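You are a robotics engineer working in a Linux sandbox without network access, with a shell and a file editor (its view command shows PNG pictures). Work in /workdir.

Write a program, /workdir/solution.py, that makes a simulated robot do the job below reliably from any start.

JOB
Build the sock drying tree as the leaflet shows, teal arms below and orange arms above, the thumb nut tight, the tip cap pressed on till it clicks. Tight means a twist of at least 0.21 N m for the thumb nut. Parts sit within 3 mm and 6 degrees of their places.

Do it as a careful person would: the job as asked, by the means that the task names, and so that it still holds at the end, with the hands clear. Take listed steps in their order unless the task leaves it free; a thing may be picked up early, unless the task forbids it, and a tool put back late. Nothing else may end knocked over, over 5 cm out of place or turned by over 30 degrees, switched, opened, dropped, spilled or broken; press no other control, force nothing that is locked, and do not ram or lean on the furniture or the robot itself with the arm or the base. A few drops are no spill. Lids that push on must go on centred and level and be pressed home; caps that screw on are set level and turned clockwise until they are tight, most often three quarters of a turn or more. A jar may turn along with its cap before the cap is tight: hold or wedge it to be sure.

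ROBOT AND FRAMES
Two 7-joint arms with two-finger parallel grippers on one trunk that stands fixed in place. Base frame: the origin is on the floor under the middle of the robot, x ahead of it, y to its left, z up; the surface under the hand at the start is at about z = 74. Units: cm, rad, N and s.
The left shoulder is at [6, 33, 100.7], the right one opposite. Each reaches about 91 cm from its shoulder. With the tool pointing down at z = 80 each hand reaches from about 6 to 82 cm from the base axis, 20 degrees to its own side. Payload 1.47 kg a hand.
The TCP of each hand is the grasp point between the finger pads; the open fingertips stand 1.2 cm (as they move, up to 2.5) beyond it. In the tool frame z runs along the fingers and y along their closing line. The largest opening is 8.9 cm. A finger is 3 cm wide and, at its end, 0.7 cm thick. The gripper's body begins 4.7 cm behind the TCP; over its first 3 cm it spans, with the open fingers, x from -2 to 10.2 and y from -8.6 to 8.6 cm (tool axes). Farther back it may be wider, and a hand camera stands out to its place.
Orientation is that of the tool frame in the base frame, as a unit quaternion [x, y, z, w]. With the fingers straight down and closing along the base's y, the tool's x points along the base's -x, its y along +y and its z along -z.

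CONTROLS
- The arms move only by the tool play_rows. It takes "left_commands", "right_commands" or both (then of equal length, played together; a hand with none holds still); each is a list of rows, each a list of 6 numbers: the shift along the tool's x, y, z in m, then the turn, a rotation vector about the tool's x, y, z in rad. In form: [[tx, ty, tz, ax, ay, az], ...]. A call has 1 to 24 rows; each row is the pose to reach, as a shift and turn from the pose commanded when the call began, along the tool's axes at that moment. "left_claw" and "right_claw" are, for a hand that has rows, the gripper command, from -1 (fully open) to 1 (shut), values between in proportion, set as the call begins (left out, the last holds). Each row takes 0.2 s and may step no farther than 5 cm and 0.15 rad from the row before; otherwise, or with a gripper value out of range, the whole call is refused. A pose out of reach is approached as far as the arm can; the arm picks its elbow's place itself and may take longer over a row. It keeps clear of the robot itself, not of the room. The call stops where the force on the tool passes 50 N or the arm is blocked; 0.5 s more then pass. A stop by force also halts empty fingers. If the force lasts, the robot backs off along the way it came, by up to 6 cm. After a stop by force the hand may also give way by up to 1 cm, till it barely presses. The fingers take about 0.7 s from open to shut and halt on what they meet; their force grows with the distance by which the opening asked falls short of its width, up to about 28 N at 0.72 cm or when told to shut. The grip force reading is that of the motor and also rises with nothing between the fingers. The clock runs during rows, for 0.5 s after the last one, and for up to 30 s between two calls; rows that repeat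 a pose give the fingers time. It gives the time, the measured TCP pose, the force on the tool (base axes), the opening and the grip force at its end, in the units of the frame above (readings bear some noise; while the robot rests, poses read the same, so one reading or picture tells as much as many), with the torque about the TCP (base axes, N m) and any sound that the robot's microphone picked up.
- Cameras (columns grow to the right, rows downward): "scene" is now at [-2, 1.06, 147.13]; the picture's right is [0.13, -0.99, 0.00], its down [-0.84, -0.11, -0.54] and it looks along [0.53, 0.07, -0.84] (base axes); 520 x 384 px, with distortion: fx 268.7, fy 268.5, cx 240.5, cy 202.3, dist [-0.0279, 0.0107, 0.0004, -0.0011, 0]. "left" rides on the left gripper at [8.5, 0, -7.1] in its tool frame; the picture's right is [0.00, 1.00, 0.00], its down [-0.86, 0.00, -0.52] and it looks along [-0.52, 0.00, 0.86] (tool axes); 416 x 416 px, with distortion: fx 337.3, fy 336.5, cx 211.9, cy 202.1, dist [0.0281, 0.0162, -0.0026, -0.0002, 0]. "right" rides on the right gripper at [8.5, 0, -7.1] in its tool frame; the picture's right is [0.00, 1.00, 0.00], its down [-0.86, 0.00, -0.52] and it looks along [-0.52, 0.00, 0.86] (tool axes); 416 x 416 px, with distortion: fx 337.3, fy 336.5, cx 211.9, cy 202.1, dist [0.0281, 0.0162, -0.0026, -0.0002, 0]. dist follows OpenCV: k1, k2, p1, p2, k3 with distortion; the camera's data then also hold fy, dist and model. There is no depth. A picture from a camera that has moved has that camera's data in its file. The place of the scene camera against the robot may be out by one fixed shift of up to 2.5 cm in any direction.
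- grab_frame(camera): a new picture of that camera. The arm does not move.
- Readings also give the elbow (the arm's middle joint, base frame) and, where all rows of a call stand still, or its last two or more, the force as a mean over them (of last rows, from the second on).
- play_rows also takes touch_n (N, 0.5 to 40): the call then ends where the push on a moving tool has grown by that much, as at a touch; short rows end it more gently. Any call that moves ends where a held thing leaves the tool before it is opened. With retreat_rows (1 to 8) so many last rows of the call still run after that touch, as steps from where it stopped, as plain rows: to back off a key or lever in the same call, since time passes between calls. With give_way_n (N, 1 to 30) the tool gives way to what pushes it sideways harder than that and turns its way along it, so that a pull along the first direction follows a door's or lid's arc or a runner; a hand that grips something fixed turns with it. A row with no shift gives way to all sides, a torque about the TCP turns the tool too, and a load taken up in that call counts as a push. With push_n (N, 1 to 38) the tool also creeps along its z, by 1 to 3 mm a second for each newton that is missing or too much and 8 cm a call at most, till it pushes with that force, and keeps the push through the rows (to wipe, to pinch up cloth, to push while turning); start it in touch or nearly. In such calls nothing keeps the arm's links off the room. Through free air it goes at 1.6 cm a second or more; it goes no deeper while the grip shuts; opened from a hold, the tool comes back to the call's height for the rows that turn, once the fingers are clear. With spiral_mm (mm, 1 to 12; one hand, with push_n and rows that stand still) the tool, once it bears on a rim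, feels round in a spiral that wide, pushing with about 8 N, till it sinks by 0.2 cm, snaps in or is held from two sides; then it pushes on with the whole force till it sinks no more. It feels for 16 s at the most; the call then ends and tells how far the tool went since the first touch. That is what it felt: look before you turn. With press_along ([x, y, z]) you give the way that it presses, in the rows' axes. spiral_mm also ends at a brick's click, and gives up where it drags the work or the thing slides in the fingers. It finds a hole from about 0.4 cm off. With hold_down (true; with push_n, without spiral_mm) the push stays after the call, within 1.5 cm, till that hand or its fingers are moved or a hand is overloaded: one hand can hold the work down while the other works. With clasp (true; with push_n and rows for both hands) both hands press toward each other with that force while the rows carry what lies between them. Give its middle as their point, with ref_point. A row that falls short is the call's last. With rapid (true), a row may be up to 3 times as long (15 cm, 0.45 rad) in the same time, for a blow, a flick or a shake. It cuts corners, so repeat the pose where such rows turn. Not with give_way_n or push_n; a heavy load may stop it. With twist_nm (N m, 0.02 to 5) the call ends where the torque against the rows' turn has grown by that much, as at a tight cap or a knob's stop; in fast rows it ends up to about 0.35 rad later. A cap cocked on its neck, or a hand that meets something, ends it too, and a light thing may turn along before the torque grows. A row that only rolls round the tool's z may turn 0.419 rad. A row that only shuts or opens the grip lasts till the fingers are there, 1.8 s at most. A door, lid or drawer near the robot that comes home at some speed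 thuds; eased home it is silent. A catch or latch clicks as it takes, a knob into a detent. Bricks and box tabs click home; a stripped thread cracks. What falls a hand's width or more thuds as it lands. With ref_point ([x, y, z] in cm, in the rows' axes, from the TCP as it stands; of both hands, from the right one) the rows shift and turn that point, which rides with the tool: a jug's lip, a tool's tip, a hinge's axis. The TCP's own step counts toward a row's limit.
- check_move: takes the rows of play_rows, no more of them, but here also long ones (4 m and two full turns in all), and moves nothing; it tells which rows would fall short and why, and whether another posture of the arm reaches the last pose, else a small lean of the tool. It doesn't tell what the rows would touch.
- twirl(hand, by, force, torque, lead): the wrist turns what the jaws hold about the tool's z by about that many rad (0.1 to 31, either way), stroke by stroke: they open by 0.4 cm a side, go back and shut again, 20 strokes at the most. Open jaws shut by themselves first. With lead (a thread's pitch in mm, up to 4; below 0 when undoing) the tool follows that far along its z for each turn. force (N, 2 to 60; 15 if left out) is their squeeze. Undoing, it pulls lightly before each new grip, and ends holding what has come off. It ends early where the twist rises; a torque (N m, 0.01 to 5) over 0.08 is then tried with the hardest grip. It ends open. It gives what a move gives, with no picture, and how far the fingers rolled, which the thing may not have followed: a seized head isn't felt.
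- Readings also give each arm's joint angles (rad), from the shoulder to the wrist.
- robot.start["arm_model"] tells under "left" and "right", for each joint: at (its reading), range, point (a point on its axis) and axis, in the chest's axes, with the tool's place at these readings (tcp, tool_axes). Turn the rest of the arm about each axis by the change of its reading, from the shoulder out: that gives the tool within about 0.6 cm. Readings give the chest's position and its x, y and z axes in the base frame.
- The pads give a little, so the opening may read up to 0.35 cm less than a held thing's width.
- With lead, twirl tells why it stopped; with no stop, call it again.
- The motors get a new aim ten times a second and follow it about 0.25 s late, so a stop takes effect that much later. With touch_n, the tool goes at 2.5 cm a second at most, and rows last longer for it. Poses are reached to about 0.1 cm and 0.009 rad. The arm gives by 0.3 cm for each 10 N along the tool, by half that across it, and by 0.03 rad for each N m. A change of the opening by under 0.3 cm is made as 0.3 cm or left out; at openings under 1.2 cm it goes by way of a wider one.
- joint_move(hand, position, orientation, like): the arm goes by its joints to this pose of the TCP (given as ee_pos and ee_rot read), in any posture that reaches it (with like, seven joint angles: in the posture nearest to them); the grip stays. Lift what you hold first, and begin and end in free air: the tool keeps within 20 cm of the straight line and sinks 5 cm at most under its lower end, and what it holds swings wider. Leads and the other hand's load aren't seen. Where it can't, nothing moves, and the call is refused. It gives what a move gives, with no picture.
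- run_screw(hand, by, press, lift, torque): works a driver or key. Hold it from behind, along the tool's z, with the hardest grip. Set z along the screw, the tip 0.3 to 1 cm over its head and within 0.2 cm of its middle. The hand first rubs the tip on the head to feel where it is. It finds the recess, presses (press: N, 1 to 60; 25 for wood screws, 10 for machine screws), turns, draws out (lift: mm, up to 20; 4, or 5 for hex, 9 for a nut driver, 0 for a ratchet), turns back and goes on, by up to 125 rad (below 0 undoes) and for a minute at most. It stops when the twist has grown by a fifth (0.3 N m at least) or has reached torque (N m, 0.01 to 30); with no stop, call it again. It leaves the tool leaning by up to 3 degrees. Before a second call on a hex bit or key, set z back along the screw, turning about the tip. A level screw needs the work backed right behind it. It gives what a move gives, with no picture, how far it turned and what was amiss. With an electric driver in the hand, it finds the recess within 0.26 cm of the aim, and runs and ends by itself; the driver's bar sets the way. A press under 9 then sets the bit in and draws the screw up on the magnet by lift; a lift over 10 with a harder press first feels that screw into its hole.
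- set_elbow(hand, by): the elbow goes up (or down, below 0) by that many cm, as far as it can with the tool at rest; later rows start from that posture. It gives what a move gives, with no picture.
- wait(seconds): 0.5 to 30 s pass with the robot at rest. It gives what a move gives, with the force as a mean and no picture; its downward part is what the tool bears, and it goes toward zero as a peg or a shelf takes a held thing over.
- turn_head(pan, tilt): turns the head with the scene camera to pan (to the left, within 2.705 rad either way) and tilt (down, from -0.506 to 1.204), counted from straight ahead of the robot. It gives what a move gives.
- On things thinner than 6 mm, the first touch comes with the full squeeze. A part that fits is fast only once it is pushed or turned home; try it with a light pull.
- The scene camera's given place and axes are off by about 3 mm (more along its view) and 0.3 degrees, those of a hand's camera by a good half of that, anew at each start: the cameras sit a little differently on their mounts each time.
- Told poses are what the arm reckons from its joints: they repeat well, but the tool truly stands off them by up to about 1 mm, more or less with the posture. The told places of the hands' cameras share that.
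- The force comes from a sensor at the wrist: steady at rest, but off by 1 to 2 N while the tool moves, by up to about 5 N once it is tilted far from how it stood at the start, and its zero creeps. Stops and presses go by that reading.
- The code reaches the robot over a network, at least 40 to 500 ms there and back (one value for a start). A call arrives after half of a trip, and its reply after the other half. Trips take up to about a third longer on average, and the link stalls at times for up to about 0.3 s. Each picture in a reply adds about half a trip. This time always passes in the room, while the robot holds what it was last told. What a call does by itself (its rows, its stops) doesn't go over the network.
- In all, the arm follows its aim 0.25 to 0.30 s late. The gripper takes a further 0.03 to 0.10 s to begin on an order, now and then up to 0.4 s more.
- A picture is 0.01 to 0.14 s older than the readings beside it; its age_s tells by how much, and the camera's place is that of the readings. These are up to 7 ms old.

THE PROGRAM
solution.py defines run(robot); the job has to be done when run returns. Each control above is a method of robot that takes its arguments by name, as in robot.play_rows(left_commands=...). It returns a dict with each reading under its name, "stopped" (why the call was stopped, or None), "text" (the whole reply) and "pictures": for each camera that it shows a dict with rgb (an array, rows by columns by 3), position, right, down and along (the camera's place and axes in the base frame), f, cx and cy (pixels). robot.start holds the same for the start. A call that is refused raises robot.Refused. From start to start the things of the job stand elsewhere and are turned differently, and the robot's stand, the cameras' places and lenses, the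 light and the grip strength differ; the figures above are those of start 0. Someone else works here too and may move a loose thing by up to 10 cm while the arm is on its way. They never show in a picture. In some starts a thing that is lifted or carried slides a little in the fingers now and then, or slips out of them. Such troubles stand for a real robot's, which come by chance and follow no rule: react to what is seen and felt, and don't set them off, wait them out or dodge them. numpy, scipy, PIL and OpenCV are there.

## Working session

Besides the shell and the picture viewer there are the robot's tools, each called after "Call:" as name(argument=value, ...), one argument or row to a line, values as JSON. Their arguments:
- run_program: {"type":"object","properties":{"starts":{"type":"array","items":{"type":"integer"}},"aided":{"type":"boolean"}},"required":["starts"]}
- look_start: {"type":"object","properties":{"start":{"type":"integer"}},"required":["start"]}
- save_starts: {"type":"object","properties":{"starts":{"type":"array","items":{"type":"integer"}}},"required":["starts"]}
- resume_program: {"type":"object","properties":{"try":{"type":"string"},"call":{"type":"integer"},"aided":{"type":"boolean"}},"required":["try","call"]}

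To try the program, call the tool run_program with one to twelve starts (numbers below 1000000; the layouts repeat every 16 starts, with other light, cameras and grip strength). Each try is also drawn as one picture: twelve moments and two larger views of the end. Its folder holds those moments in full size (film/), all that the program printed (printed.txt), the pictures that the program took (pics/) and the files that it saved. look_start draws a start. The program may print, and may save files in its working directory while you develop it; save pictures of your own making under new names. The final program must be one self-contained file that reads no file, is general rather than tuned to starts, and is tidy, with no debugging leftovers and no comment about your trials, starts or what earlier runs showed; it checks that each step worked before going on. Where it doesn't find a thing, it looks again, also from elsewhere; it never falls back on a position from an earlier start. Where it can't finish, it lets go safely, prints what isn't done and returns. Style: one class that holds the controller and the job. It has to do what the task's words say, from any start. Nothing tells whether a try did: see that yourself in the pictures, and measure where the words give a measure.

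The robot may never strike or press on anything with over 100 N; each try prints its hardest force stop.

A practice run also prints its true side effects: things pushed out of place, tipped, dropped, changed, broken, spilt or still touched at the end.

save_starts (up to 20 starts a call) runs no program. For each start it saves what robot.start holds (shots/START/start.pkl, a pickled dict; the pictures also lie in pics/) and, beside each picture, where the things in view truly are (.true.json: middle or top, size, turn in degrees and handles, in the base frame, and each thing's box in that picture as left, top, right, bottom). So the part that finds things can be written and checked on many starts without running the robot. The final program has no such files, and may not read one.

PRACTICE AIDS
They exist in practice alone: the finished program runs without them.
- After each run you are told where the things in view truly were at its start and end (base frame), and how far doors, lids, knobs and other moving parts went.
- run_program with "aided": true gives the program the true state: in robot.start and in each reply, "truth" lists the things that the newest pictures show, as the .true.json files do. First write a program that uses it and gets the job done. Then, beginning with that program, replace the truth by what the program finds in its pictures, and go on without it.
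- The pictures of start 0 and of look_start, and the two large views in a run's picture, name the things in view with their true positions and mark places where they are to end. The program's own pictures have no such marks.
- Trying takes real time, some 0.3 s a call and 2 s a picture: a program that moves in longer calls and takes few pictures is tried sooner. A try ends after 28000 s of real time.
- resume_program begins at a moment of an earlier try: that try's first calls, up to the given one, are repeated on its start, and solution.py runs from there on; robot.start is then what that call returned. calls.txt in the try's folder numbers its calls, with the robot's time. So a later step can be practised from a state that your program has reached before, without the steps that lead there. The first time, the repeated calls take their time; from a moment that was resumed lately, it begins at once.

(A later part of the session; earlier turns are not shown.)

```bash
cd /workdir && cat src/a_geom.py
```

```text
"""Builds the sock drying tree with two arms.

Lengths are in cm and poses are 4 x 4 matrices in the base frame. The parts are
found by their colours, measured by fitting their edges in the hand cameras'
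pictures, and carried along paths that are checked against a model of the table.
"""
import functools
import itertools
import math
from types import SimpleNamespace as Record

import cv2
import numpy as np
from scipy.spatial.transform import Rotation

X, Y, Z = np.eye(3)
DOWN = np.diag([-1.0, 1.0, -1.0])
SIDE = {"left": 1, "right": -1}
OTHER = {"left": "right", "right": "left"}
TABLE_TOP, BOARD_TOP = 74.0, 75.2
WIDEST = 8.89


# ---------------------------------------------------------------- geometry

def unit(v):
    v = np.asarray(v, float)
    return v / (np.linalg.norm(v, axis=-1, keepdims=True) + 1e-12)


def turn(axis, degrees):
    return cv2.Rodrigues(np.asarray(axis, float) * math.radians(degrees))[0]


def pose(position=(0, 0, 0), rotation=None):
    t = np.eye(4)
    t[:3, 3] = position
    if rotation is not None:
        t[:3, :3] = rotation
    return t


def spin(axis, degrees):
    return pose(rotation=turn(axis, degrees))


def heading_of(t):
    return math.degrees(math.atan2(t[1, 0], t[0, 0]))


def inverse(t):
    return pose(-t[:3, :3].T @ t[:3, 3], t[:3, :3].T)


def apply(t, points):
    return np.asarray(points) @ t[:3, :3].T + t[:3, 3]


def step_pose(step):
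    """The pose that a shift and a rotation vector stand for."""
    return pose(step[:3], cv2.Rodrigues(np.asarray(step[3:], float))[0])


def step_between(a, b):
    """The shift and rotation vector that lead from pose a to pose b, in a's axes."""
    d = inverse(a) @ b
    return np.concatenate([d[:3, 3], Rotation.from_matrix(d[:3, :3]).as_rotvec()])


def as_rows(steps):
    """The steps in metres, with turns that go on smoothly past half a turn."""
    rows = np.array(steps, float) / [100, 100, 100, 1, 1, 1]
    for before, row in zip(rows[:, 3:], rows[1:, 3:]):
        if np.linalg.norm(row - before) > math.pi:
            row -= 2 * math.pi * unit(row)
    return rows.tolist()


def apart(a, b):
    """The distance and the angle in degrees between two poses."""
    step = step_between(a, b)
    return np.linalg.norm(step[:3]), math.degrees(np.linalg.norm(step[3:]))


def sits_at(t, seat):
    distance, angle = apart(seat, t)
    return distance < 0.45 and angle < 12


def straight(a, b, pace):
    """Poses on the straight way from a to b, at most pace apart."""
    step = step_between(a, b)
    count = max(1, math.ceil(max(np.linalg.norm(step[:3]) / pace, np.linalg.norm(step[3:]) / 0.13)))
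    return [a @ step_pose(step * k / count) for k in range(1, count + 1)]


def block(low, high):
    return Record(round=False, frame=pose(np.add(low, high) / 2), half=np.subtract(high, low) / 2)


def drum(radius, bottom, top):
    return Record(round=True, frame=pose(Z * (bottom + top) / 2), half=np.array([radius, radius, (top - bottom) / 2]))


def placed(solids, t):
    return [Record(round=s.round, frame=t @ s.frame, half=s.half) for s in solids]


def rod(a, b, radius):
    """A drum from point a to point b."""
    axis = unit(b - a)
    side = unit(np.cross(axis, X if abs(axis[0]) < 0.9 else Y))
    return placed([drum(radius, 0, np.linalg.norm(b - a))], pose(a, np.array([side, np.cross(axis, side), axis]).T))[0]


def balls_in(low, high, radius):
    """Balls (x, y, z, radius) that fill a box."""
    spans = [np.linspace(a + radius, b - radius, 1 + math.ceil(max(0, b - a - 2 * radius - 1e-6) / (1.3 * radius)))
             for a, b in zip(low, high)]
    return np.array([[*centre, radius] for centre in itertools.product(*spans)])


def moved(balls, t):
    return np.hstack([apply(t, balls[:, :3]), balls[:, 3:]])


def stack(solids):
    return Record(frames=np.array([s.frame for s in solids]), half=np.array([s.half for s in solids]),
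                  round=np.array([s.round for s in solids]))


def clearance(balls, world):
    """The least gap between the balls and a stack of solids, or 5 if it is more."""
    centres, reach = world.frames[:, :3, 3], np.einsum("mij,mj->mi", np.abs(world.frames[:, :3, :3]), world.half) + 5
    low, high = (balls[:, :3] - balls[:, 3:]).min(0), (balls[:, :3] + balls[:, 3:]).max(0)
    near = ((centres + reach > low) & (centres - reach < high)).all(1)
    q = np.abs((balls[:, :3] - centres[near, None]) @ world.frames[near, :3, :3])
    drums = world.round[near]
    q[drums, :, 0] = np.hypot(q[drums, :, 0], q[drums, :, 1])
    q[drums, :, 1] = 0
    q -= world.half[near, None]
    gaps = np.linalg.norm(np.maximum(q, 0), axis=2) + np.minimum(q.max(2), 0) - balls[:, 3]
    return gaps.min(initial=5.0)


def hidden(points, eye, solids):
    """Tells for each point whether a solid stands between it and the eye."""
    out = np.zeros(len(points), bool)
    for s in solids:
        back = inverse(s.frame)
        p = apply(back, points)
        d = apply(back, eye) - p + 1e-9
        first, second = (-s.half - p) / d, (s.half - p) / d
        near, far = np.minimum(first, second), np.maximum(first, second)
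        if s.round:
            a, b = (d[:, :2] ** 2).sum(1), (p[:, :2] * d[:, :2]).sum(1)
            root = np.sqrt(np.maximum(b * b - a * ((p[:, :2] ** 2).sum(1) - s.half[0] ** 2), 0))
            near[:, :2], far[:, :2] = ((-b - root) / a)[:, None], ((-b + root) / a)[:, None]
        out |= np.maximum(near.max(1), 0) < np.minimum(far.min(1), 1) - 1e-4
    return out


# ------------------------------------------------------------------ shapes
# An edge is a row of: point, tangent, the normals of its two faces, bevel.
# A profile is a row of: radius, height and the normal's two parts, on a turned surface.

def segment(p, q, a, b, bevel=0.0):
    p, q = np.asarray(p, float), np.asarray(q, float)
    count = max(8 if bevel else 4, round(np.linalg.norm(q - p) / 0.3))
    s = (np.arange(count)[:, None] + 0.9) / (count + 0.8)
    return np.hstack([p + s * (q - p), np.tile([*unit(q - p), *a, *b, bevel], (count, 1))])


def ring(radius, z, up, side=1):
    count = max(24, round(radius * 18))
    out = np.array([[math.cos(a), math.sin(a), 0] for a in np.arange(count) * 2 * math.pi / count])
    return np.hstack([out * radius + Z * z, np.cross(Z, out), np.tile(Z * up, (count, 1)), out * side, np.zeros((count, 1))])


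def box_edges(low, high, bevel=0.0, skip=None):
    """The edges of a box, without those of the face skip = (axis, sign)."""
    ends = {-1: np.add(low, bevel), 1: np.subtract(high, bevel)}
    rows = []
    for (i, j, k), sj, sk in itertools.product(((0, 1, 2), (1, 0, 2), (2, 0, 1)), (-1, 1), (-1, 1)):
        if skip not in ((j, sj), (k, sk)):
            p = ends[-1].copy()
            p[j], p[k] = ends[sj][j], ends[sk][k]
            q = p.copy()
            q[i] = ends[1][i]
            rows.append(segment(p, q, np.eye(3)[k] * sk, np.eye(3)[j] * sj, bevel))
    return np.vstack(rows)


def square_rim(centre, width, degrees, up):
    rows = []
    for k in range(4):
        out, along = turn(Z, degrees + 90 * k)[:, :2].T * width / 2
        rows.append(segment(centre + out - along, centre + out + along, Z * up, -unit(out)))
    return np.vstack(rows)


def wall(radius, bottom, top):
    return np.array([[radius, z, 1, 0] for z in np.linspace(bottom, top, 4 + round((top - bottom) * 3))[1:-1]])


def turned_shape(kind, colour, radius, height, edges, profile=None):
    h = height / 2
    r = min(radius, h, 0.7)
    balls = balls_in([-radius, -radius, -h], [radius, radius, h], r)
    balls[:, :2] *= np.minimum(1, (radius - r) / (np.hypot(balls[:, 0], balls[:, 1]) + 1e-9))[:, None]
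    return Record(kind=kind, colour=colour, width=2 * radius, height=height, edges=np.vstack(edges), balls=balls,
                  profile=wall(radius, -h, h) if profile is None else profile, solids=[drum(radius, -h, h)])


def tube_shape(kind, colour, radius, bore, height):
    edges = [ring(r, up * height / 2, up, side) for r, side in ((radius, 1), (bore, -1)) for up in (1, -1)]
    return turned_shape(kind, colour, radius, height, edges)


def hub_shape(colour, socket_turn):
    edges = []
    for up in (1, -1):
        edges += [ring(2.9, up * 0.8, up), square_rim(Z * up * 0.8, 1.27, 0, up)]
        edges += [square_rim(turn(Z, socket_turn + 90 * k) @ [2.0, 0, up * 0.8], 0.85, socket_turn, up) for k in range(4)]
    shape = turned_shape("hub", colour, 2.9, 1.6, edges)
    shape.sockets = [spin(Z, socket_turn + 90 * k) @ pose([2.0, 0, 0.8]) for k in range(4)]
    return shape


def cap_shape():
    dome = [[math.cos(a), 0.4 + 0.65 * math.sin(a), 0.65 * math.cos(a), math.sin(a)] for a in np.radians(np.arange(4, 90, 6))]
    edges = [ring(1.0, -1.05, -1), ring(0.42, -1.05, -1, -1)]
    return turned_shape("cap", "yellow", 1.0, 2.1, edges, np.vstack([wall(1.0, -1.05, 0.4), dome]))


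def arm_shape(colour, length, clips):
    """An arm: the origin is where the peg meets the bar, x runs along the bar and z is up."""
    bar, peg = ([-0.38, -0.5, 0], [length - 0.38, 0.5, 0.81]), ([-0.38, -0.38, -1.4], [0.38, 0.38, 0])
    prongs = [([x - 0.55, -0.3, -2.7], [x + 0.55, 0.3, 0]) for x in clips]
    return Record(kind="arm", colour=colour, width=1.0, length=length, clips=clips, profile=np.zeros((0, 4)),
                  edges=np.vstack([box_edges(*bar, 0.1), box_edges(*peg, skip=(2, 1))]),
                  solids=[block(np.add(bar[0], 0.04), np.subtract(bar[1], 0.04))] + [block(*b) for b in [peg] + prongs],
                  balls=np.vstack([balls_in(*bar, 0.4), balls_in(*peg, 0.38)] + [balls_in(*b, 0.3) for b in prongs]))


def stand_shape():
    """The foot with its pole: the origin is on the board, under the pole."""
    pole = [-0.59, -0.59, 2.95], [0.59, 0.59, SHOULDER]
    rim = [s for a in range(0, 360, 18) for s in placed([block([8.0, -1.33, 0], [8.4, 1.33, 2.2])], spin(Z, a))]
    return Record(kind="stand", profile=wall(0.38, SHOULDER, POLE_TOP - 0.3),
                  edges=np.vstack([ring(8.42, 2.25, 1), ring(8.03, 2.25, 1, -1), box_edges(*pole, skip=(2, -1)), ring(0.29, POLE_TOP, 1)]),
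                  solids=[drum(8.4, 0, TRAY_FLOOR), *rim, drum(1.77, 0, 2.95), block(*pole), drum(0.3, SHOULDER, POLE_TOP - 0.05)])


def leaflet_shape():
    """The leaflet on its easel: the origin is the middle of its lower edge."""
    lean = spin(Y, 30)
    corners, front = apply(lean, [[0, -21, 0], [0, 21, 0], [0, 21, 30], [0, -21, 30]]), -lean[:3, 0]
    sides = [segment(p, q, front, unit(0.05 * unit((p + q) / 2 - corners.mean(0)) - front)) for p, q in zip(corners, np.roll(corners, 1, 0))]
    return Record(edges=np.vstack(sides)[::3], profile=np.zeros((0, 4)), lean=lean,
                  solids=placed([block([0.1, -20.9, 0.1], [0.6, 20.9, 29.9])], lean) + [block([0.2, -21.5, -0.5], [14, 21.5, -0.1])])


def board_solids():
    """The table and the work board with its racks, from the middle of the foot."""
    solids = [block([-80, -120, -10], [80, 120, TABLE_TOP - BOARD_TOP]), block([-16, -39, -5], [14, 39, 0])]
    solids += [block([-14.5, y - 0.3, 0], [3, y + 0.3, 3.25]) for y in (30.85, 20.6, -20.6, -27.85)]
    for side in (1, -1):
        solids += placed([drum(0.7, 0, 1.5)], pose([9.5, side * 17, 0])) + placed([drum(1.9, 0, 0.8)], pose([9.45, side * 24.5, 0]))
    return solids


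TRAY_FLOOR, SHOULDER, POLE_TOP = 1.0, 21.5, 24.35
# How far the hand has to lead a part down before the pole's square shaft guides it.
LEAD_IN = POLE_TOP - SHOULDER + 1.8
# The walls to the right of the table and behind it, from the middle of the foot, with room to spare.
WALLS = [block([-120, -100, -75], [90, -64, 120]), block([54, -100, -75], [90, 120, 120])]
STAND, LEAFLET = stand_shape(), leaflet_shape()
SHAPES = {
    "long spacer": tube_shape("spacer", "white", 1.4, 0.9, 7.5),
    "short spacer": tube_shape("spacer", "white", 1.4, 0.9, 5.0),
    "teal hub": hub_shape("teal", 0),
    "orange hub": hub_shape("orange", 45),
    "teal arm": arm_shape("teal", 12.75, (4.0, 7.3, 10.6)),
    "orange arm": arm_shape("orange", 9.75, (4.0, 7.6)),
    "lock disc": tube_shape("disc", "grey", 2.8, 0.9, 0.6),
    "thumb nut": tube_shape("nut", "black", 1.5, 0.425, 1.4),
    "tip cap": cap_shape(),
}
STEPS = ["long spacer", "teal hub", *["teal arm"] * 4, "lock disc", "short spacer",
         "orange hub", *["orange arm"] * 4, "lock disc", "thumb nut", "tip cap"]
LEVELS = [2.95, 10.45, *[12.1] * 4, 13.0, 13.6, 18.6, *[20.2] * 4, 21.15, 21.7, 23.45]
THREAD_LENGTH, THREAD_PITCH = 0.7, 0.125
TIGHT = 0.21
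NUT_GAP = 4.2
# Degrees by which the nut takes the upper arms along: till it is snug, and from there till it is tight.
EARLY_DRAG, LATE_DRAG = 1.2, 0.5

# Spots to look at, from the middle of the foot: x, y, and the heading and slant of the view.
INNER_SPOTS = [(4, 3, 130, 35), (-8, 5, 40, 30)]
OUTER_SPOTS = [(9, 14, 180, 14), (7, 35, 180, 14), (-3, 33, 135, 14), (-7, 27, 60, 14)]


# ----------------------------------------------------------------- gripper

def fingertip(gap):
    """How far the fingertips stand beyond the TCP at this opening."""
    return math.sqrt(5.5 ** 2 - (gap / 2 - 0.9) ** 2) - 3.0


def finger_boxes(gap):
    """The lower and upper corners of the boxes that the fingers fill, in the tool frame."""
    tip, boxes = fingertip(gap), []
    for half_width, thickness, start, end in ((1.5, 0.7, 1.2, 0), (1.5, 1.5, 4.5, 1), (1.3, 2.8, 6.5, 4), (1.3, 4.2, 9.5, 5.5)):
        for a, b in ((gap / 2, gap / 2 + thickness), (-gap / 2 - thickness, -gap / 2)):
            boxes.append(([-half_width, a, tip - start], [half_width, b, tip - end]))
    return boxes


# The gripper's body and camera: boxes in the tool frame, each with the radius of its corners.
BODY = [([-2.3, -4.8, -7], [2.3, 4.8, -4.7], 1.0), ([-3.2, -5, -10], [3.2, 5, -6.2], 1.5), ([-3.9, -5, -17], [3.9, 5, -9], 2.5),
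        ([-5.7, -2.5, -12], [-2, 2.5, -8.2], 1.0), ([6.8, -2, -10], [10.6, 2, -5.8], 1.0), ([3, -1.5, -13], [9.5, 1.5, -8.5], 1.5)]
BODY_BALLS = np.vstack([balls_in(*box) for box in BODY])


def hand_solids(gap):
    """The gripper with its camera and the wrist as solids in the tool frame."""
    return [block(*box[:2]) for box in finger_boxes(gap) + BODY] + [drum(6, -33, -17)]


@functools.lru_cache(maxsize=64)
def hand_balls(gap):
    """The gripper with its camera as balls in the tool frame."""
    corners = [[x, y * side, fingertip(gap), 0] for x in (-1.5, 1.5) for y in (gap / 2, gap / 2 + 0.6) for side in (1, -1)]
    fingers = [balls_in(low, high, min(high[1] - low[1], 2.6) / 2) for low, high in finger_boxes(gap)]
    return np.vstack([corners, *fingers, BODY_BALLS])


def strain(posture):
    """A cost that grows as the wrist nears the end of its roll and as the arm stretches."""
    return 0.1 * abs(posture[6]) + 3 * max(0, abs(posture[6]) - 2.4) + 0.5 * max(0, 1.2 - posture[3])


def handy(hand, heading):
    """The heading or its opposite, whichever the hand looks from more easily."""
    return heading if math.cos(math.radians(heading - SIDE[hand] * 60)) > 0 else heading + 180


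def staleness(part, hand, tool):
    """A cost that grows with each earlier try at the part by this hand, the more so the more alike it was."""
    differences = [apart(tool, tried) for used, tried in part.misses if used == hand]
    return sum(0.3 + 0.5 * (distance < 0.6) + 0.6 * (angle < 25) for distance, angle in differences)


def grasps(shape):
    """Ways to hold the shape: the tool's pose in the shape's frame, the width and a cost.

    A rough grasp is good enough to move the thing, but not to fit it.
    """
    ways = []

    def add(spot, rotation, width, aside, depth, cost, rough=False):
        tool = pose(spot, rotation) @ pose([-aside, 0, depth - fingertip(width)])
        ways.append(Record(tool=tool, pinch=pose(spot, rotation), width=width, cost=cost, rough=rough))

    def add_rough(spot, rotation, lean, width, cost):
        """For things that lie flat: the fingers' lowest corners reach just below the spot."""
        sine, cosine = math.sin(math.radians(lean)), math.cos(math.radians(lean))
        for drop in (0.7, 0.38, 0.18):
            for aside in [drop * sine - 1.5 * np.sign(lean)] if lean else [0, 1, -1]:
                add(spot, rotation, width, aside, drop * cosine, cost + abs(lean) / 60 + 0.3 * abs(aside) + 0.3 / drop, rough=True)

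    if shape.kind == "arm":
        end = shape.length - 0.38
        for heading, lean in itertools.product((0, 180), range(-75, 76, 15)):
            rotation = turn(Z, heading) @ turn(Y, lean) @ DOWN
            for x, depth in itertools.product(np.arange(-1, end + 1, 0.5), (1.6, 1.0, 0.6)):
                cost = 0.25 * max(x, 6 - x) + abs(lean) / 60 + 0.8 / depth
                add([x, 0, 0.4], rotation, 1.0, 0, depth, cost, rough=not 3 <= x < end - 1 or abs(lean) > 45)
            for x in np.arange(end - 1, 0, -1.5):
                add_rough([x, 0, 0.3], turn(X, 180) @ rotation, lean, 1.0, 0.25 * (end - x))
            for side in (turn(X, 90), turn(X, -90)):
                add_rough([0, 0, -0.3], side @ rotation, lean, 2.2, 2.5)
                add_rough([end - 0.5, 0, 0.4], side @ rotation, lean, 0.8, 3.0)
                for x in shape.clips:
                    add_rough([x, 0, -0.95], side @ rotation, lean, 3.5, 0.25 * (end - x))
                    add_rough([x, 0, -1.6], side @ turn(Z, 90) @ rotation, lean, 1.1, 4 + 0.25 * (end - x))
        return ways
    if shape.kind == "cap":
        for heading, lean, side in itertools.product(range(0, 360, 15), range(90, 181, 15), (1, -1)):
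            add(-Z * (0.5 if lean > 90 else 1.0), turn(Z, heading) @ turn(Y, side * lean) @ DOWN, shape.width, 0, 0.3, 6 + 4 * (lean > 150), rough=True)
    spots = {"spacer": (shape.height / 2 - 1.0, 0), "cap": (-0.2,)}.get(shape.kind, (0,))
    for (k, z), heading, lean in itertools.product(enumerate(spots), range(0, 360, 15), range(-90, 91, 15)):
        rotation = turn(Z, heading) @ turn(Y, lean) @ DOWN
        for depth, aside in itertools.product((1.2, 0.9, 0.6, 0.4, 0.18), {0, -0.8 * np.sign(lean)}):
            add(Z * z, rotation, shape.width, aside, depth, abs(lean) / 30 + 0.6 / depth + 0.3 * k + 0.3 * abs(aside))
        if 0 < abs(lean) < 90:
            add_rough(Z * z, rotation, lean, shape.width, 3)
    return ways
```

```bash
cd /workdir && cat src/b_vision.py
```

```text
# ------------------------------------------------------------------ vision

def make_view(picture):
    axes = np.array([picture[key] for key in ("right", "down", "along")], float).T
    told = pose(picture["position"], Rotation.from_matrix(axes).as_matrix())
    return Record(told=told, frame=told, focus=np.array([picture["f"], picture.get("fy", picture["f"])]),
                  centre=np.array([picture["cx"], picture["cy"]]), bend=np.array(picture.get("dist", np.zeros(5)), float),
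                  image=cv2.GaussianBlur(np.asarray(picture["rgb"], np.float32), (0, 0), 0.6), fingers=[], load=[], hand=None)


def project(view, points):
    q = apply(inverse(view.frame), points)
    depth = np.maximum(q[..., 2], 0.5)
    x, y = q[..., 0] / depth, q[..., 1] / depth
    k1, k2, p1, p2, k3 = view.bend
    r2 = np.minimum(x * x + y * y, 2.0)
    gain = 1 + r2 * (k1 + r2 * (k2 + r2 * k3))
    bent = [x * gain + 2 * p1 * x * y + p2 * (r2 + 2 * x * x), y * gain + 2 * p2 * x * y + p1 * (r2 + 2 * y * y)]
    return np.stack(bent, -1) * view.focus + view.centre


def inside(view, pixels, border=0):
    return ((pixels > border) & (pixels < np.array(view.image.shape[1::-1]) - 1 - border)).all(-1)


def sample(image, pixels):
    pixels = pixels.astype(np.float32)
    return cv2.remap(image, pixels[..., 0], pixels[..., 1], cv2.INTER_CUBIC, borderMode=cv2.BORDER_REPLICATE)


def contour(shape, eye):
    """The shape's edges and limbs that the eye sees: points, tangents, outward normals, and which are outline."""
    p, tangent, a, b, bevel = np.split(shape.edges, [3, 6, 9, 12], axis=1)
    sight = unit(eye - p)
    facing_a, facing_b = (a * sight).sum(1), (b * sight).sum(1)
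    outline = facing_a * facing_b < 0
    normal = unit(np.cross(tangent, sight))
    normal *= np.where((normal * np.where(outline[:, None], a + b, b)).sum(1) < 0, -1, 1)[:, None]
    p = p + bevel * np.where(outline[:, None], normal, unit(a + b))
    keep = outline | ((facing_a > 0.1) & (facing_b > 0.1) & (bevel[:, 0] == 0))
    keep &= np.abs((tangent * sight).sum(1)) < 0.93
    keep[keep] = ~hidden((p + 0.06 * unit(a + b))[keep], eye, shape.solids)
    pieces = [[column[keep] for column in (p, tangent, normal, outline)]]
    r, z, nr, nz = shape.profile.T
    cosine = (r * nr + (z - eye[2]) * nz) / (nr * max(math.hypot(eye[0], eye[1]), 1e-6))
    ok = np.abs(cosine) < 1
    for sign in (-1, 1):
        angle = math.atan2(eye[1], eye[0]) + sign * np.arccos(cosine[ok])
        out = np.stack([np.cos(angle), np.sin(angle), 0 * angle], 1)
        q, m = out * r[ok, None] + Z * z[ok, None], out * nr[ok, None] + Z * nz[ok, None]
        pieces.append([q, unit(np.cross(m, eye - q)), m, np.ones(len(q), bool)])
    return [np.concatenate(column) for column in zip(*pieces)]


def expected_edges(view, shape, t, screens):
    """Where the picture should show the edges of the shape at pose t."""
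    eye = view.frame[:3, 3]
    p, tangent, out, outline = contour(shape, apply(inverse(t), eye))
    pixels = project(view, apply(t, p))
    along = unit(project(view, apply(t, p + 0.01 * tangent)) - pixels)
    normal = along[:, ::-1] * [1, -1]
    normal *= np.sign(((project(view, apply(t, p + 0.01 * out)) - pixels) * normal).sum(1))[:, None]
    ok = inside(view, pixels, 4)
    ok[ok] = ~hidden(apply(t, p[ok]), eye, [*view.fingers, *view.load, *screens])
    return Record(points=p[ok], pixels=pixels[ok], along=along[ok], normal=normal[ok], outline=outline[ok])


def find_edges(view, shape, t, reach, screens):
    """Adds to the expected edges how far off, in pixels, the picture's edges lie, and how clear they are."""
    e = expected_edges(view, shape, t, screens)
    e.offset = e.weight = np.zeros(0)
    if len(e.points):
        s = np.arange(-reach - 1, reach + 1.1, 0.5)
        line = e.pixels[:, None] + s[None, :, None] * e.normal[:, None]
        profile = sum(sample(view.image, line + k * e.along[:, None]) for k in (-1, 0, 1)) / 3
        slope = np.linalg.norm(profile[:, 2:] - profile[:, :-2], axis=2)
        peaks = (slope[:, 1:-1] >= slope[:, 2:]) & (slope[:, 1:-1] > slope[:, :-2])
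        score = peaks * slope[:, 1:-1] * np.exp(-(s[2:-2] / reach) ** 2)
        k, rows = score.argmax(1) + 1, np.arange(len(score))
        before, top, after = slope[rows, k - 1], slope[rows, k], slope[rows, k + 1]
        e.weight = np.clip((top - 2) / 8, 0, 1) * (score.max(1) > 0)
        e.offset = np.where(e.weight > 0, s[k + 1] + 0.25 * (before - after) / np.minimum(before - 2 * top + after, -1e-9), 0)
    return e


def fit(views, shape, guess, spread, reaches=(6, 4, 3, 2, 1.5), screens=(), mount_spread=(1e-6, 1e-6), about=None):
    """Fits the shape's edges to the views.

    spread tells how far the guess may be off (cm, degrees), along and about its own axes or those of the pose about.
    mount_spread tells the same of the views' camera on its mount, which is then fitted too.
    """
    spread = np.concatenate([spread[:3], np.radians(spread[3:]), [mount_spread[0]] * 3, [math.radians(mount_spread[1])] * 3,
                             [0.025] * 3 * len(views)])
    about = guess if about is None else about
    x, frames, local = np.zeros(len(spread)), [v.frame for v in views], np.linalg.solve(about, guess)
    for reach in reaches:
        axes = about @ step_pose(x[:6])
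        t = axes @ local
        rows, found = [], []
        for k, (view, frame) in enumerate(zip(views, frames)):
            shift = slice(12 + 3 * k, 15 + 3 * k)
            view.frame = pose(x[shift]) @ frame @ step_pose(x[6:12])
            e = find_edges(view, shape, t, reach, screens)
            world = apply(t, e.points)
            slope = np.stack([((project(view, world + 0.01 * axis) - e.pixels) * e.normal).sum(1) / 0.01 for axis in (X, Y, Z)], 1)
            own, seen = slope @ axes[:3, :3], slope @ view.frame[:3, :3]
            row = np.zeros((len(world), len(x)))
            row[:, :12] = np.hstack([own, np.cross(apply(local, e.points), own), -seen,
                                     -np.cross(apply(inverse(view.frame), world), seen)])
            row[:, shift] = -slope
            e.tolerance = np.maximum(0.7, 0.03 * view.focus[0] / np.linalg.norm(world - view.frame[:3, 3], axis=1))
            rows.append(row)
            found.append(e)
            view.frame = frame
        jacobian = np.vstack(rows)
        offset, weight, tolerance = (np.concatenate([getattr(e, key) for e in found]) for key in ("offset", "weight", "tolerance"))
        change = np.zeros(len(x))
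        for scale in (reach / 1.5, reach / 3, reach / 5, reach / 5):
            trust = weight / (1 + ((offset - jacobian @ change) / scale) ** 2) / max(0.6, reach / 3) ** 2
            normal = jacobian.T @ (jacobian * trust[:, None]) + np.diag(spread ** -2)
            change = np.linalg.solve(normal, jacobian.T @ (trust * offset) - x / spread ** 2)
        x += change
    agree = (weight > 0.15) & (np.abs(offset - jacobian @ change) < tolerance)
    return Record(pose=about @ step_pose(x[:6]) @ local, mount=step_pose(x[6:12]), count=len(agree),
                  match=agree.sum() / max(len(agree), 1), error=np.sqrt(np.diag(np.linalg.inv(normal))[:6]))


def best_fit(views, shape, guesses, spread, screens=(), about=None):
    """The best of the fits that start from the few most promising guesses."""
    def promise(t):
        edges = [find_edges(view, shape, t, 5, screens) for view in views]
        return sum((e.weight / (1 + (e.offset / 2.5) ** 2)).sum() for e in edges) / (10 + sum(len(e.weight) for e in edges))

    starts = [guesses[0], *sorted(guesses[1:], key=promise)[-4:]]
    results = [fit(views, shape, t, spread, (8, 6, 4, 3, 2, 1.5), screens, about=about) for t in starts]
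    return max(results, key=lambda result: result.match + 0.04 * (result is results[0]))


def find_foot(view):
    """The rough place of the foot, a grey disc on the wooden board, or None."""
    xs, ys = np.arange(15, 80, 0.5), np.arange(-45, 45, 0.5)
    grid = np.stack([*np.meshgrid(xs, ys, indexing="ij"), np.full((len(xs), len(ys)), BOARD_TOP + 1.5)], -1)
    pixels = project(view, grid)
    colour = np.log(sample(view.image, pixels).clip(0) + 5)
    warmth = (colour[..., 0] - colour[..., 2]) * inside(view, pixels)
    radius = np.hypot(*np.mgrid[-13:13.1:0.5, -13:13.1:0.5])
    disc, around = radius < 8, (radius > 9) & (radius < 12.5)
    score = cv2.filter2D(warmth, -1, around / around.sum() - disc / disc.sum(), borderType=cv2.BORDER_REPLICATE)
    best = np.unravel_index(score.argmax(), score.shape)
    return np.array([*grid[best][:2], BOARD_TOP]) if score[best] > 0.25 else None


# Each tint is a stretch in the plane of log(red / green) and log(blue / green).
TINTS = {"teal": ((-1.4, 0.0), (-0.36, 0.03)), "table": ((-0.33, -0.14), (-0.2, -0.2)), "neutral": ((-0.05, 0.08), (0.05, -0.07)),
         "wood": ((0.05, -0.3), (0.34, -0.5)), "orange": ((0.52, -0.5), (0.7, -1.2)), "yellow": ((0.18, -0.8), (0.27, -1.4))}
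CUBE = np.array(list(itertools.product((-1, 1), repeat=3)))
CAN = np.array([[math.cos(a), math.sin(a), z] for a in np.arange(20) * math.pi / 10 for z in (-1, 1)])


def sort_colours(view, white):
    """Gives the view a mask for each colour."""
    colour = np.log((cv2.GaussianBlur(view.image, (0, 0), 0.6) + 1) / (white + 1)).astype(np.float32)
    tint, light = colour[..., [0, 2]] - colour[..., 1:2], colour.mean(-1)
    distances = []
    for a, b in np.array(list(TINTS.values()), np.float32):
        along = (((tint - a) @ (b - a)) / ((b - a) @ (b - a))).clip(0, 1)
        distances.append(((tint - a - along[..., None] * (b - a)) ** 2).sum(-1))
    nearest = np.argmin(distances, 0)
    view.masks = {name: nearest == k for k, name in enumerate(TINTS)}
    red, blue, glare = tint[..., 0], tint[..., 1], light > -0.6
    view.masks["orange"] |= glare & (red > 0.22) & (red + blue > 0.11)
    view.masks["teal"] |= glare & (red < -0.17) & (blue > 0.2 * red)
    neutral = view.masks["neutral"]
    view.masks.update(white=neutral & (light > -1.1), grey=neutral & (light > -1.5), black=neutral & (light < -0.55))


def silhouette(view, solids, grow=0.0):
    mask = np.zeros(view.image.shape[:2], np.uint8)
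    for s in solids:
        pixels = project(view, apply(s.frame, (CAN if s.round else CUBE) * (s.half + grow)))
        cv2.fillConvexPoly(mask, cv2.convexHull(np.round(pixels * 8).astype(np.int32)), 1, shift=3)
    return mask > 0


def evidence(view, colour, screens):
    """An image that is 1 where the colour shows, -1 where another does, and 0 where known things stand."""
    return np.where(view.masks[colour], 1, -1).astype(np.int8) * ~silhouette(view, [*view.fingers, *view.load, *screens], 0.15)


def votes(views, images, points):
    """The sum of the evidence for each point, and the number of views that see it."""
    total, count = np.zeros((2, *points.shape[:-1]), np.float32)
    for view, image in zip(views, images):
        pixels = project(view, points)
        ok = inside(view, pixels)
        column, row = np.round(pixels[ok]).astype(int).T
        total[ok] += image[row, column]
        count[ok] += image[row, column] != 0
    return total, count


def coverage(views, images, shape, t):
    """How much of the shape's outline is filled with its colour, how much is seen (cm2), and how much colour lies around."""
    filled = seen = spilt = around = 1e-6
    for view, image in zip(views, images):
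        area = (np.linalg.norm(t[:3, 3] - view.frame[:3, 3]) / view.focus[0]) ** 2
        solids = placed(shape.solids, t)
        body, whole = silhouette(view, solids[:2], -0.06), silhouette(view, solids, 0.15)
        rim, clips = image[silhouette(view, solids[:2], 0.6) & ~whole], image[whole & ~body]
        filled += area * ((image[body] > 0).sum() + 0.25 * (clips > 0).sum())
        seen += area * ((image[body] != 0).sum() + 0.1 * (clips != 0).sum())
        spilt, around = spilt + area * (rim > 0).sum(), around + area * (rim != 0).sum()
    return filled / seen, seen, spilt / around


def floor_plan(views, images, low, high, floor):
    """Seen from above between two corners: the places, and how surely the colour stands on the floor at each."""
    xs, ys, zs = np.arange(low[0], high[0], 0.4), np.arange(low[1], high[1], 0.4), floor + np.arange(0.5, 5.6, 0.6)
    grid = np.stack(np.meshgrid(xs, ys, zs, indexing="ij"), -1).astype(np.float32)
    total, count = votes(views, images, grid)
    return grid[:, :, 0, :2], (total / (count + 0.6)).max(2).clip(0)


def footprints(places, plan, length, width, count):
    """The likeliest middles and headings of a bar in the plan, or of a disc if it has no length."""
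    reach = round((max(length, width) / 2 + 1.2) / 0.4)
    u, v = np.mgrid[-reach:reach + 1, -reach:reach + 1] * 0.4
    headings, scores = np.arange(0, 180, 5 if length else 180), []
    for a in np.radians(headings):
        along, across = np.abs(u * math.cos(a) + v * math.sin(a)), np.abs(v * math.cos(a) - u * math.sin(a))
        outside = np.maximum(along - length / 2, across - width / 2) if length else np.hypot(u, v) - width / 2
        body, rim = (0.5 - outside / 0.4).clip(0, 1), (outside > 0.4) & (outside < 1.2)
        scores.append(cv2.filter2D(plan, -1, body / body.sum() - 0.8 * rim / rim.sum(), borderType=cv2.BORDER_CONSTANT))
    best, heading, found = np.max(scores, 0), headings[np.argmax(scores, 0)], []
    while len(found) < count and best.max() > 0.15:
        cell = np.unravel_index(best.argmax(), best.shape)
        found.append((places[cell], heading[cell]))
        best[np.linalg.norm(places - places[cell], axis=2) < 2.0] = 0
    return found


def look_alikes(shape, t):
    """Poses in which the shape has much the same outline as at pose t."""
    if shape.kind == "arm":
        middle = pose([shape.length / 2 - 0.38, 0, 0.4])
        return [t @ middle @ spin(Z, a) @ spin(X, b) @ inverse(middle) for a in (0, 180) for b in (0, 90, 180, 270)]
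    if shape.kind == "hub":
        return [t @ spin(Z, a) for a in range(0, 90, 15)]
    if shape.kind == "cap":
        turns = [(0, 0), (0, 180), *((a, 90) for a in range(0, 360, 30))]
        return [t] + [pose(apply(t, -Z * low), turn(Z, a) @ turn(X, b)) @ pose(Z * low) for a, b in turns for low in (0, 0.17, 0.34)]
    return [t]


def resting_poses(shape, floor, places, plan):
    """For each likely place in the plan, the poses in which the shape may rest there."""
    if shape.kind == "arm":
        ways = look_alikes(shape, pose([0.38 - shape.length / 2, 0, -0.4]))
        for place, heading in footprints(places, plan, shape.length, 1.1, 3):
            yield [pose([*place, z], turn(Z, heading) @ turn(Y, pitch)) @ way
                   for z in floor + np.arange(0.5, 5.6, 0.4) for pitch in range(-42, 43, 7) for way in ways]
        return
    leans = [np.eye(3)] + [turn(turn(Z, a) @ X, lean) for lean in (14, 25, 37) for a in range(0, 360, 45)]
    for place, _ in footprints(places, plan, 0, shape.width, 3):
        yield [pose([*place, floor + z + shape.height / 2], lean) for z in (0, 0.7, 1.2, 2.0, 2.8)
               for lean in (leans if shape.height < 2 else leans[:1])]
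    if shape.height > 1:
        for place, heading in footprints(places, plan, shape.height, shape.width, 2):
            yield [pose([*place, floor + z + shape.width / 2], turn(Z, heading) @ turn(Y, 90)) for z in (0, 1.2, 2.4)]


def likelihood(views, images, shape, t, ground):
    """Near 1 if the shape at pose t matches its colour in the views and rests on the ground."""
    filled, seen, spilt = coverage(views, images, shape, t)
    gap = clearance(moved(shape.balls, t), ground)
    sunk, afloat, overturned = np.clip(-gap - 0.3, 0, 0.8), np.clip(gap - 0.3, 0, 0.5), t[2, 2] < -0.7
    return (filled - spilt) * min(1, seen / 2) - 0.5 * sunk - 0.3 * afloat - 0.08 * overturned


def peg_shows(view, shape, t, screens):
    """Above 0 if the view shows the bar's own tint where an arm at pose t has its peg, below 0 if it shows the background."""
    eye = view.frame[:3, 3]
    facing = unit(apply(inverse(t @ shape.solids[0].frame), eye))[1]
    side, screens = np.sign(facing), [*view.fingers, *view.load, *screens, *placed(shape.solids[:1], t)]

    def tints(xs, y, zs, more=()):
        points = apply(t, list(itertools.product(xs, [side * y], zs)))
        pixels = project(view, points)
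        return unit(sample(view.image, pixels[None])[0] + 3)[inside(view, pixels, 2) & ~hidden(points, eye, [*screens, *more])]

    flank = tints(np.linspace(0, shape.length - 0.8, 40), 0.5, [0.3])
    peg = tints([-0.2, 0, 0.2], 0.2, np.linspace(-0.3, -1.2, 7))
    around = tints(np.linspace(-1.1, 0.8, 9), 0.2, np.linspace(-0.3, -2.3, 9), placed([block([-0.55, -0.55, -1.6], [0.55, 0.55, 0])], t))
    if abs(facing) < 0.25 or min(len(flank), len(around)) < 6:
        return 0.0
    contrast = np.median(flank, 0) - np.median(around, 0)
    strength = contrast @ contrast + 1e-9
    alike = ((peg - np.median(around, 0)) @ contrast / strength).clip(0, 1)
    return (alike - 0.4).sum() / (len(peg) + 3) * strength / (strength + 0.0025)


def hole_shows(view, t):
    """Above 0 if the view shows a dark spot where a cap at pose t has its hole, below 0 if it shows one elsewhere on it."""
    eye, light = apply(inverse(t), view.frame[:3, 3]), view.image[..., 0]
    size = math.ceil(1.2 * view.focus[0] / np.linalg.norm(eye))
    dark = light < 0.72 * cv2.morphologyEx(light, cv2.MORPH_CLOSE, cv2.getStructuringElement(cv2.MORPH_ELLIPSE, (size, size)))
    dark &= silhouette(view, placed([drum(0.7, -1.05, 0.7)], t))
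    hole = silhouette(view, placed([drum(0.5, -1.1, -1.0)], t)) & (eye[2] < -1)
    return ((dark & hole).sum() - (dark & ~hole).sum()) / size ** 2


def best_views(views, images, points, count=5):
    """The few views that show the points best, from different sides."""
    total = [votes([view], [image], points)[1].mean() for view, image in zip(views, images)]
    lines = np.array([view.frame[:3, 3] - points.mean(0) for view in views])
    worth, chosen = np.array(total) / np.linalg.norm(lines, axis=1), []
    while len(chosen) < count and worth.max() > 0:
        chosen.append(worth.argmax())
        worth = worth * np.linalg.norm(unit(lines) - unit(lines[chosen[-1]]), axis=1).clip(0, 0.6)
    return [views[k] for k in chosen], [images[k] for k in chosen]


def search(views, shape, low, high, floor, screens, ground):
    """The best fit of the shape between two corners and just over the floor's height, or None if nothing looks like it.

    The fit is sure if it matches well and, for an arm, shows at which end the peg is.
    """
    all_images = [evidence(view, shape.colour, screens) for view in views]
    core, found = shape.balls[shape.balls[:, 3] > 0.8 * shape.balls[:, 3].max(), :3], []

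    def judge(guess, spread, reaches):
        result = fit(near, shape, guess, spread, reaches, screens)
        result.score = likelihood(near, images, shape, result.pose, ground) + 0.5 * result.match
        result.sure = result.score > 1.1 and result.error[:3].max() < 0.13
        if shape.kind == "cap":
            result.score += 0.5 * np.mean([hole_shows(view, result.pose) for view in near])
        return result

    for guesses in resting_poses(shape, floor, *floor_plan(views, all_images, low, high, floor)):
        total, count = votes(views, all_images, np.array([apply(t, core) for t in guesses]))
        guesses = [guesses[k] for k in np.argsort(-total.sum(1) / (count.sum(1) + len(core)))[:50]]
        near, images = best_views(views, all_images, apply(guesses[0], core))
        if not near:
            continue
        guesses.sort(key=lambda t: -likelihood(near, images, shape, t, ground))
        starts = guesses[:2] + [t for t in guesses[2:] if t[2, 2] > 0.999][:1]
        rough = max((judge(t, [0.5, 0.5, 0.5, 6, 6, 6], (7, 5, 3, 2)) for t in starts), key=lambda r: r.score)
        if rough.score > 0.4:
            found += [judge(t, [0.3, 0.3, 0.3, 6, 6, 10], (4, 3, 2, 1.5)) for t in look_alikes(shape, rough.pose)]
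        if any(result.score > 1.2 for result in found):
            break
    best = max((result for result in found if result.score > 0.8), key=lambda r: r.score, default=None)
    if best is None or shape.kind != "arm":
        return best
    near, images = best_views(views, all_images, apply(best.pose, core))
    found = [judge(t @ pose(X * shift), [0.3, 0.3, 0.3, 6, 6, 10], (4, 3, 2, 1.5))
             for t in (best.pose, best.pose @ pose(X * (shape.length - 0.76), turn(Z, 180))) for shift in (0, -0.4, 0.4, -0.8, 0.8, -1.2, 1.2)]
    for result in found:
        peg = sum(peg_shows(view, shape, result.pose, screens) for view in near)
        result.score, result.sure = result.score + 0.3 * peg, result.sure and peg > 0.15
    return max(found, key=lambda r: r.score)


def settled(shape, t):
    """The pose, made level if it is that of an arm that seems to lean a little or to hold its clips in the air: its roll is hard to see."""
    roll, bar = math.degrees(math.atan2(t[2, 1], t[2, 2])), shape.solids[0].frame
    if shape.kind == "arm" and (abs(roll) < 18 or 90 < abs(roll) < 105):
        return t @ bar @ spin(X, 90 * round(roll / 90) - roll) @ inverse(bar)
    return t


def find_leaflet(views, foot, screens):
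    """The leaflet's pose, found by where it covers the table behind the board."""
    images = [evidence(view, "table", screens) for view in views]
    heights, widths = np.arange(2, 16, 2), np.linspace(-20, 20, 15)
    within, without = ([[0, y, -rim] for y in widths] + [[0, side * (21 + rim), z] for side in (1, -1) for z in heights] for rim in (-1, 1))
    points = apply(LEAFLET.lean, within + without)
    guesses = [pose([foot[0] + x, foot[1] + y, TABLE_TOP + 0.48], turn(Z, a))
               for x in range(17, 29) for y in range(-18, 19) for a in range(-12, 13, 3)]
    total = votes(views, images, np.array([apply(t, points) for t in guesses]))[0]
    guess = guesses[(total[:, len(within):].sum(1) - total[:, :len(within)].sum(1)).argmax()]
    return fit(views, LEAFLET, guess, [1, 1, 0.05, 0.05, 0.05, 2], (10, 6, 4, 2), screens).pose


def tray_white(views, stand):
    """The colour in which these views show the foot's grey tray."""
    points = apply(stand, [turn(Z, a) @ [5, 0, 1] for a in range(0, 360, 10)])
    colours = [sample(view.image, pixels[None])[0][inside(view, pixels)] for view in views for pixels in [project(view, points)]]
    return np.median(np.vstack(colours), 0)
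```

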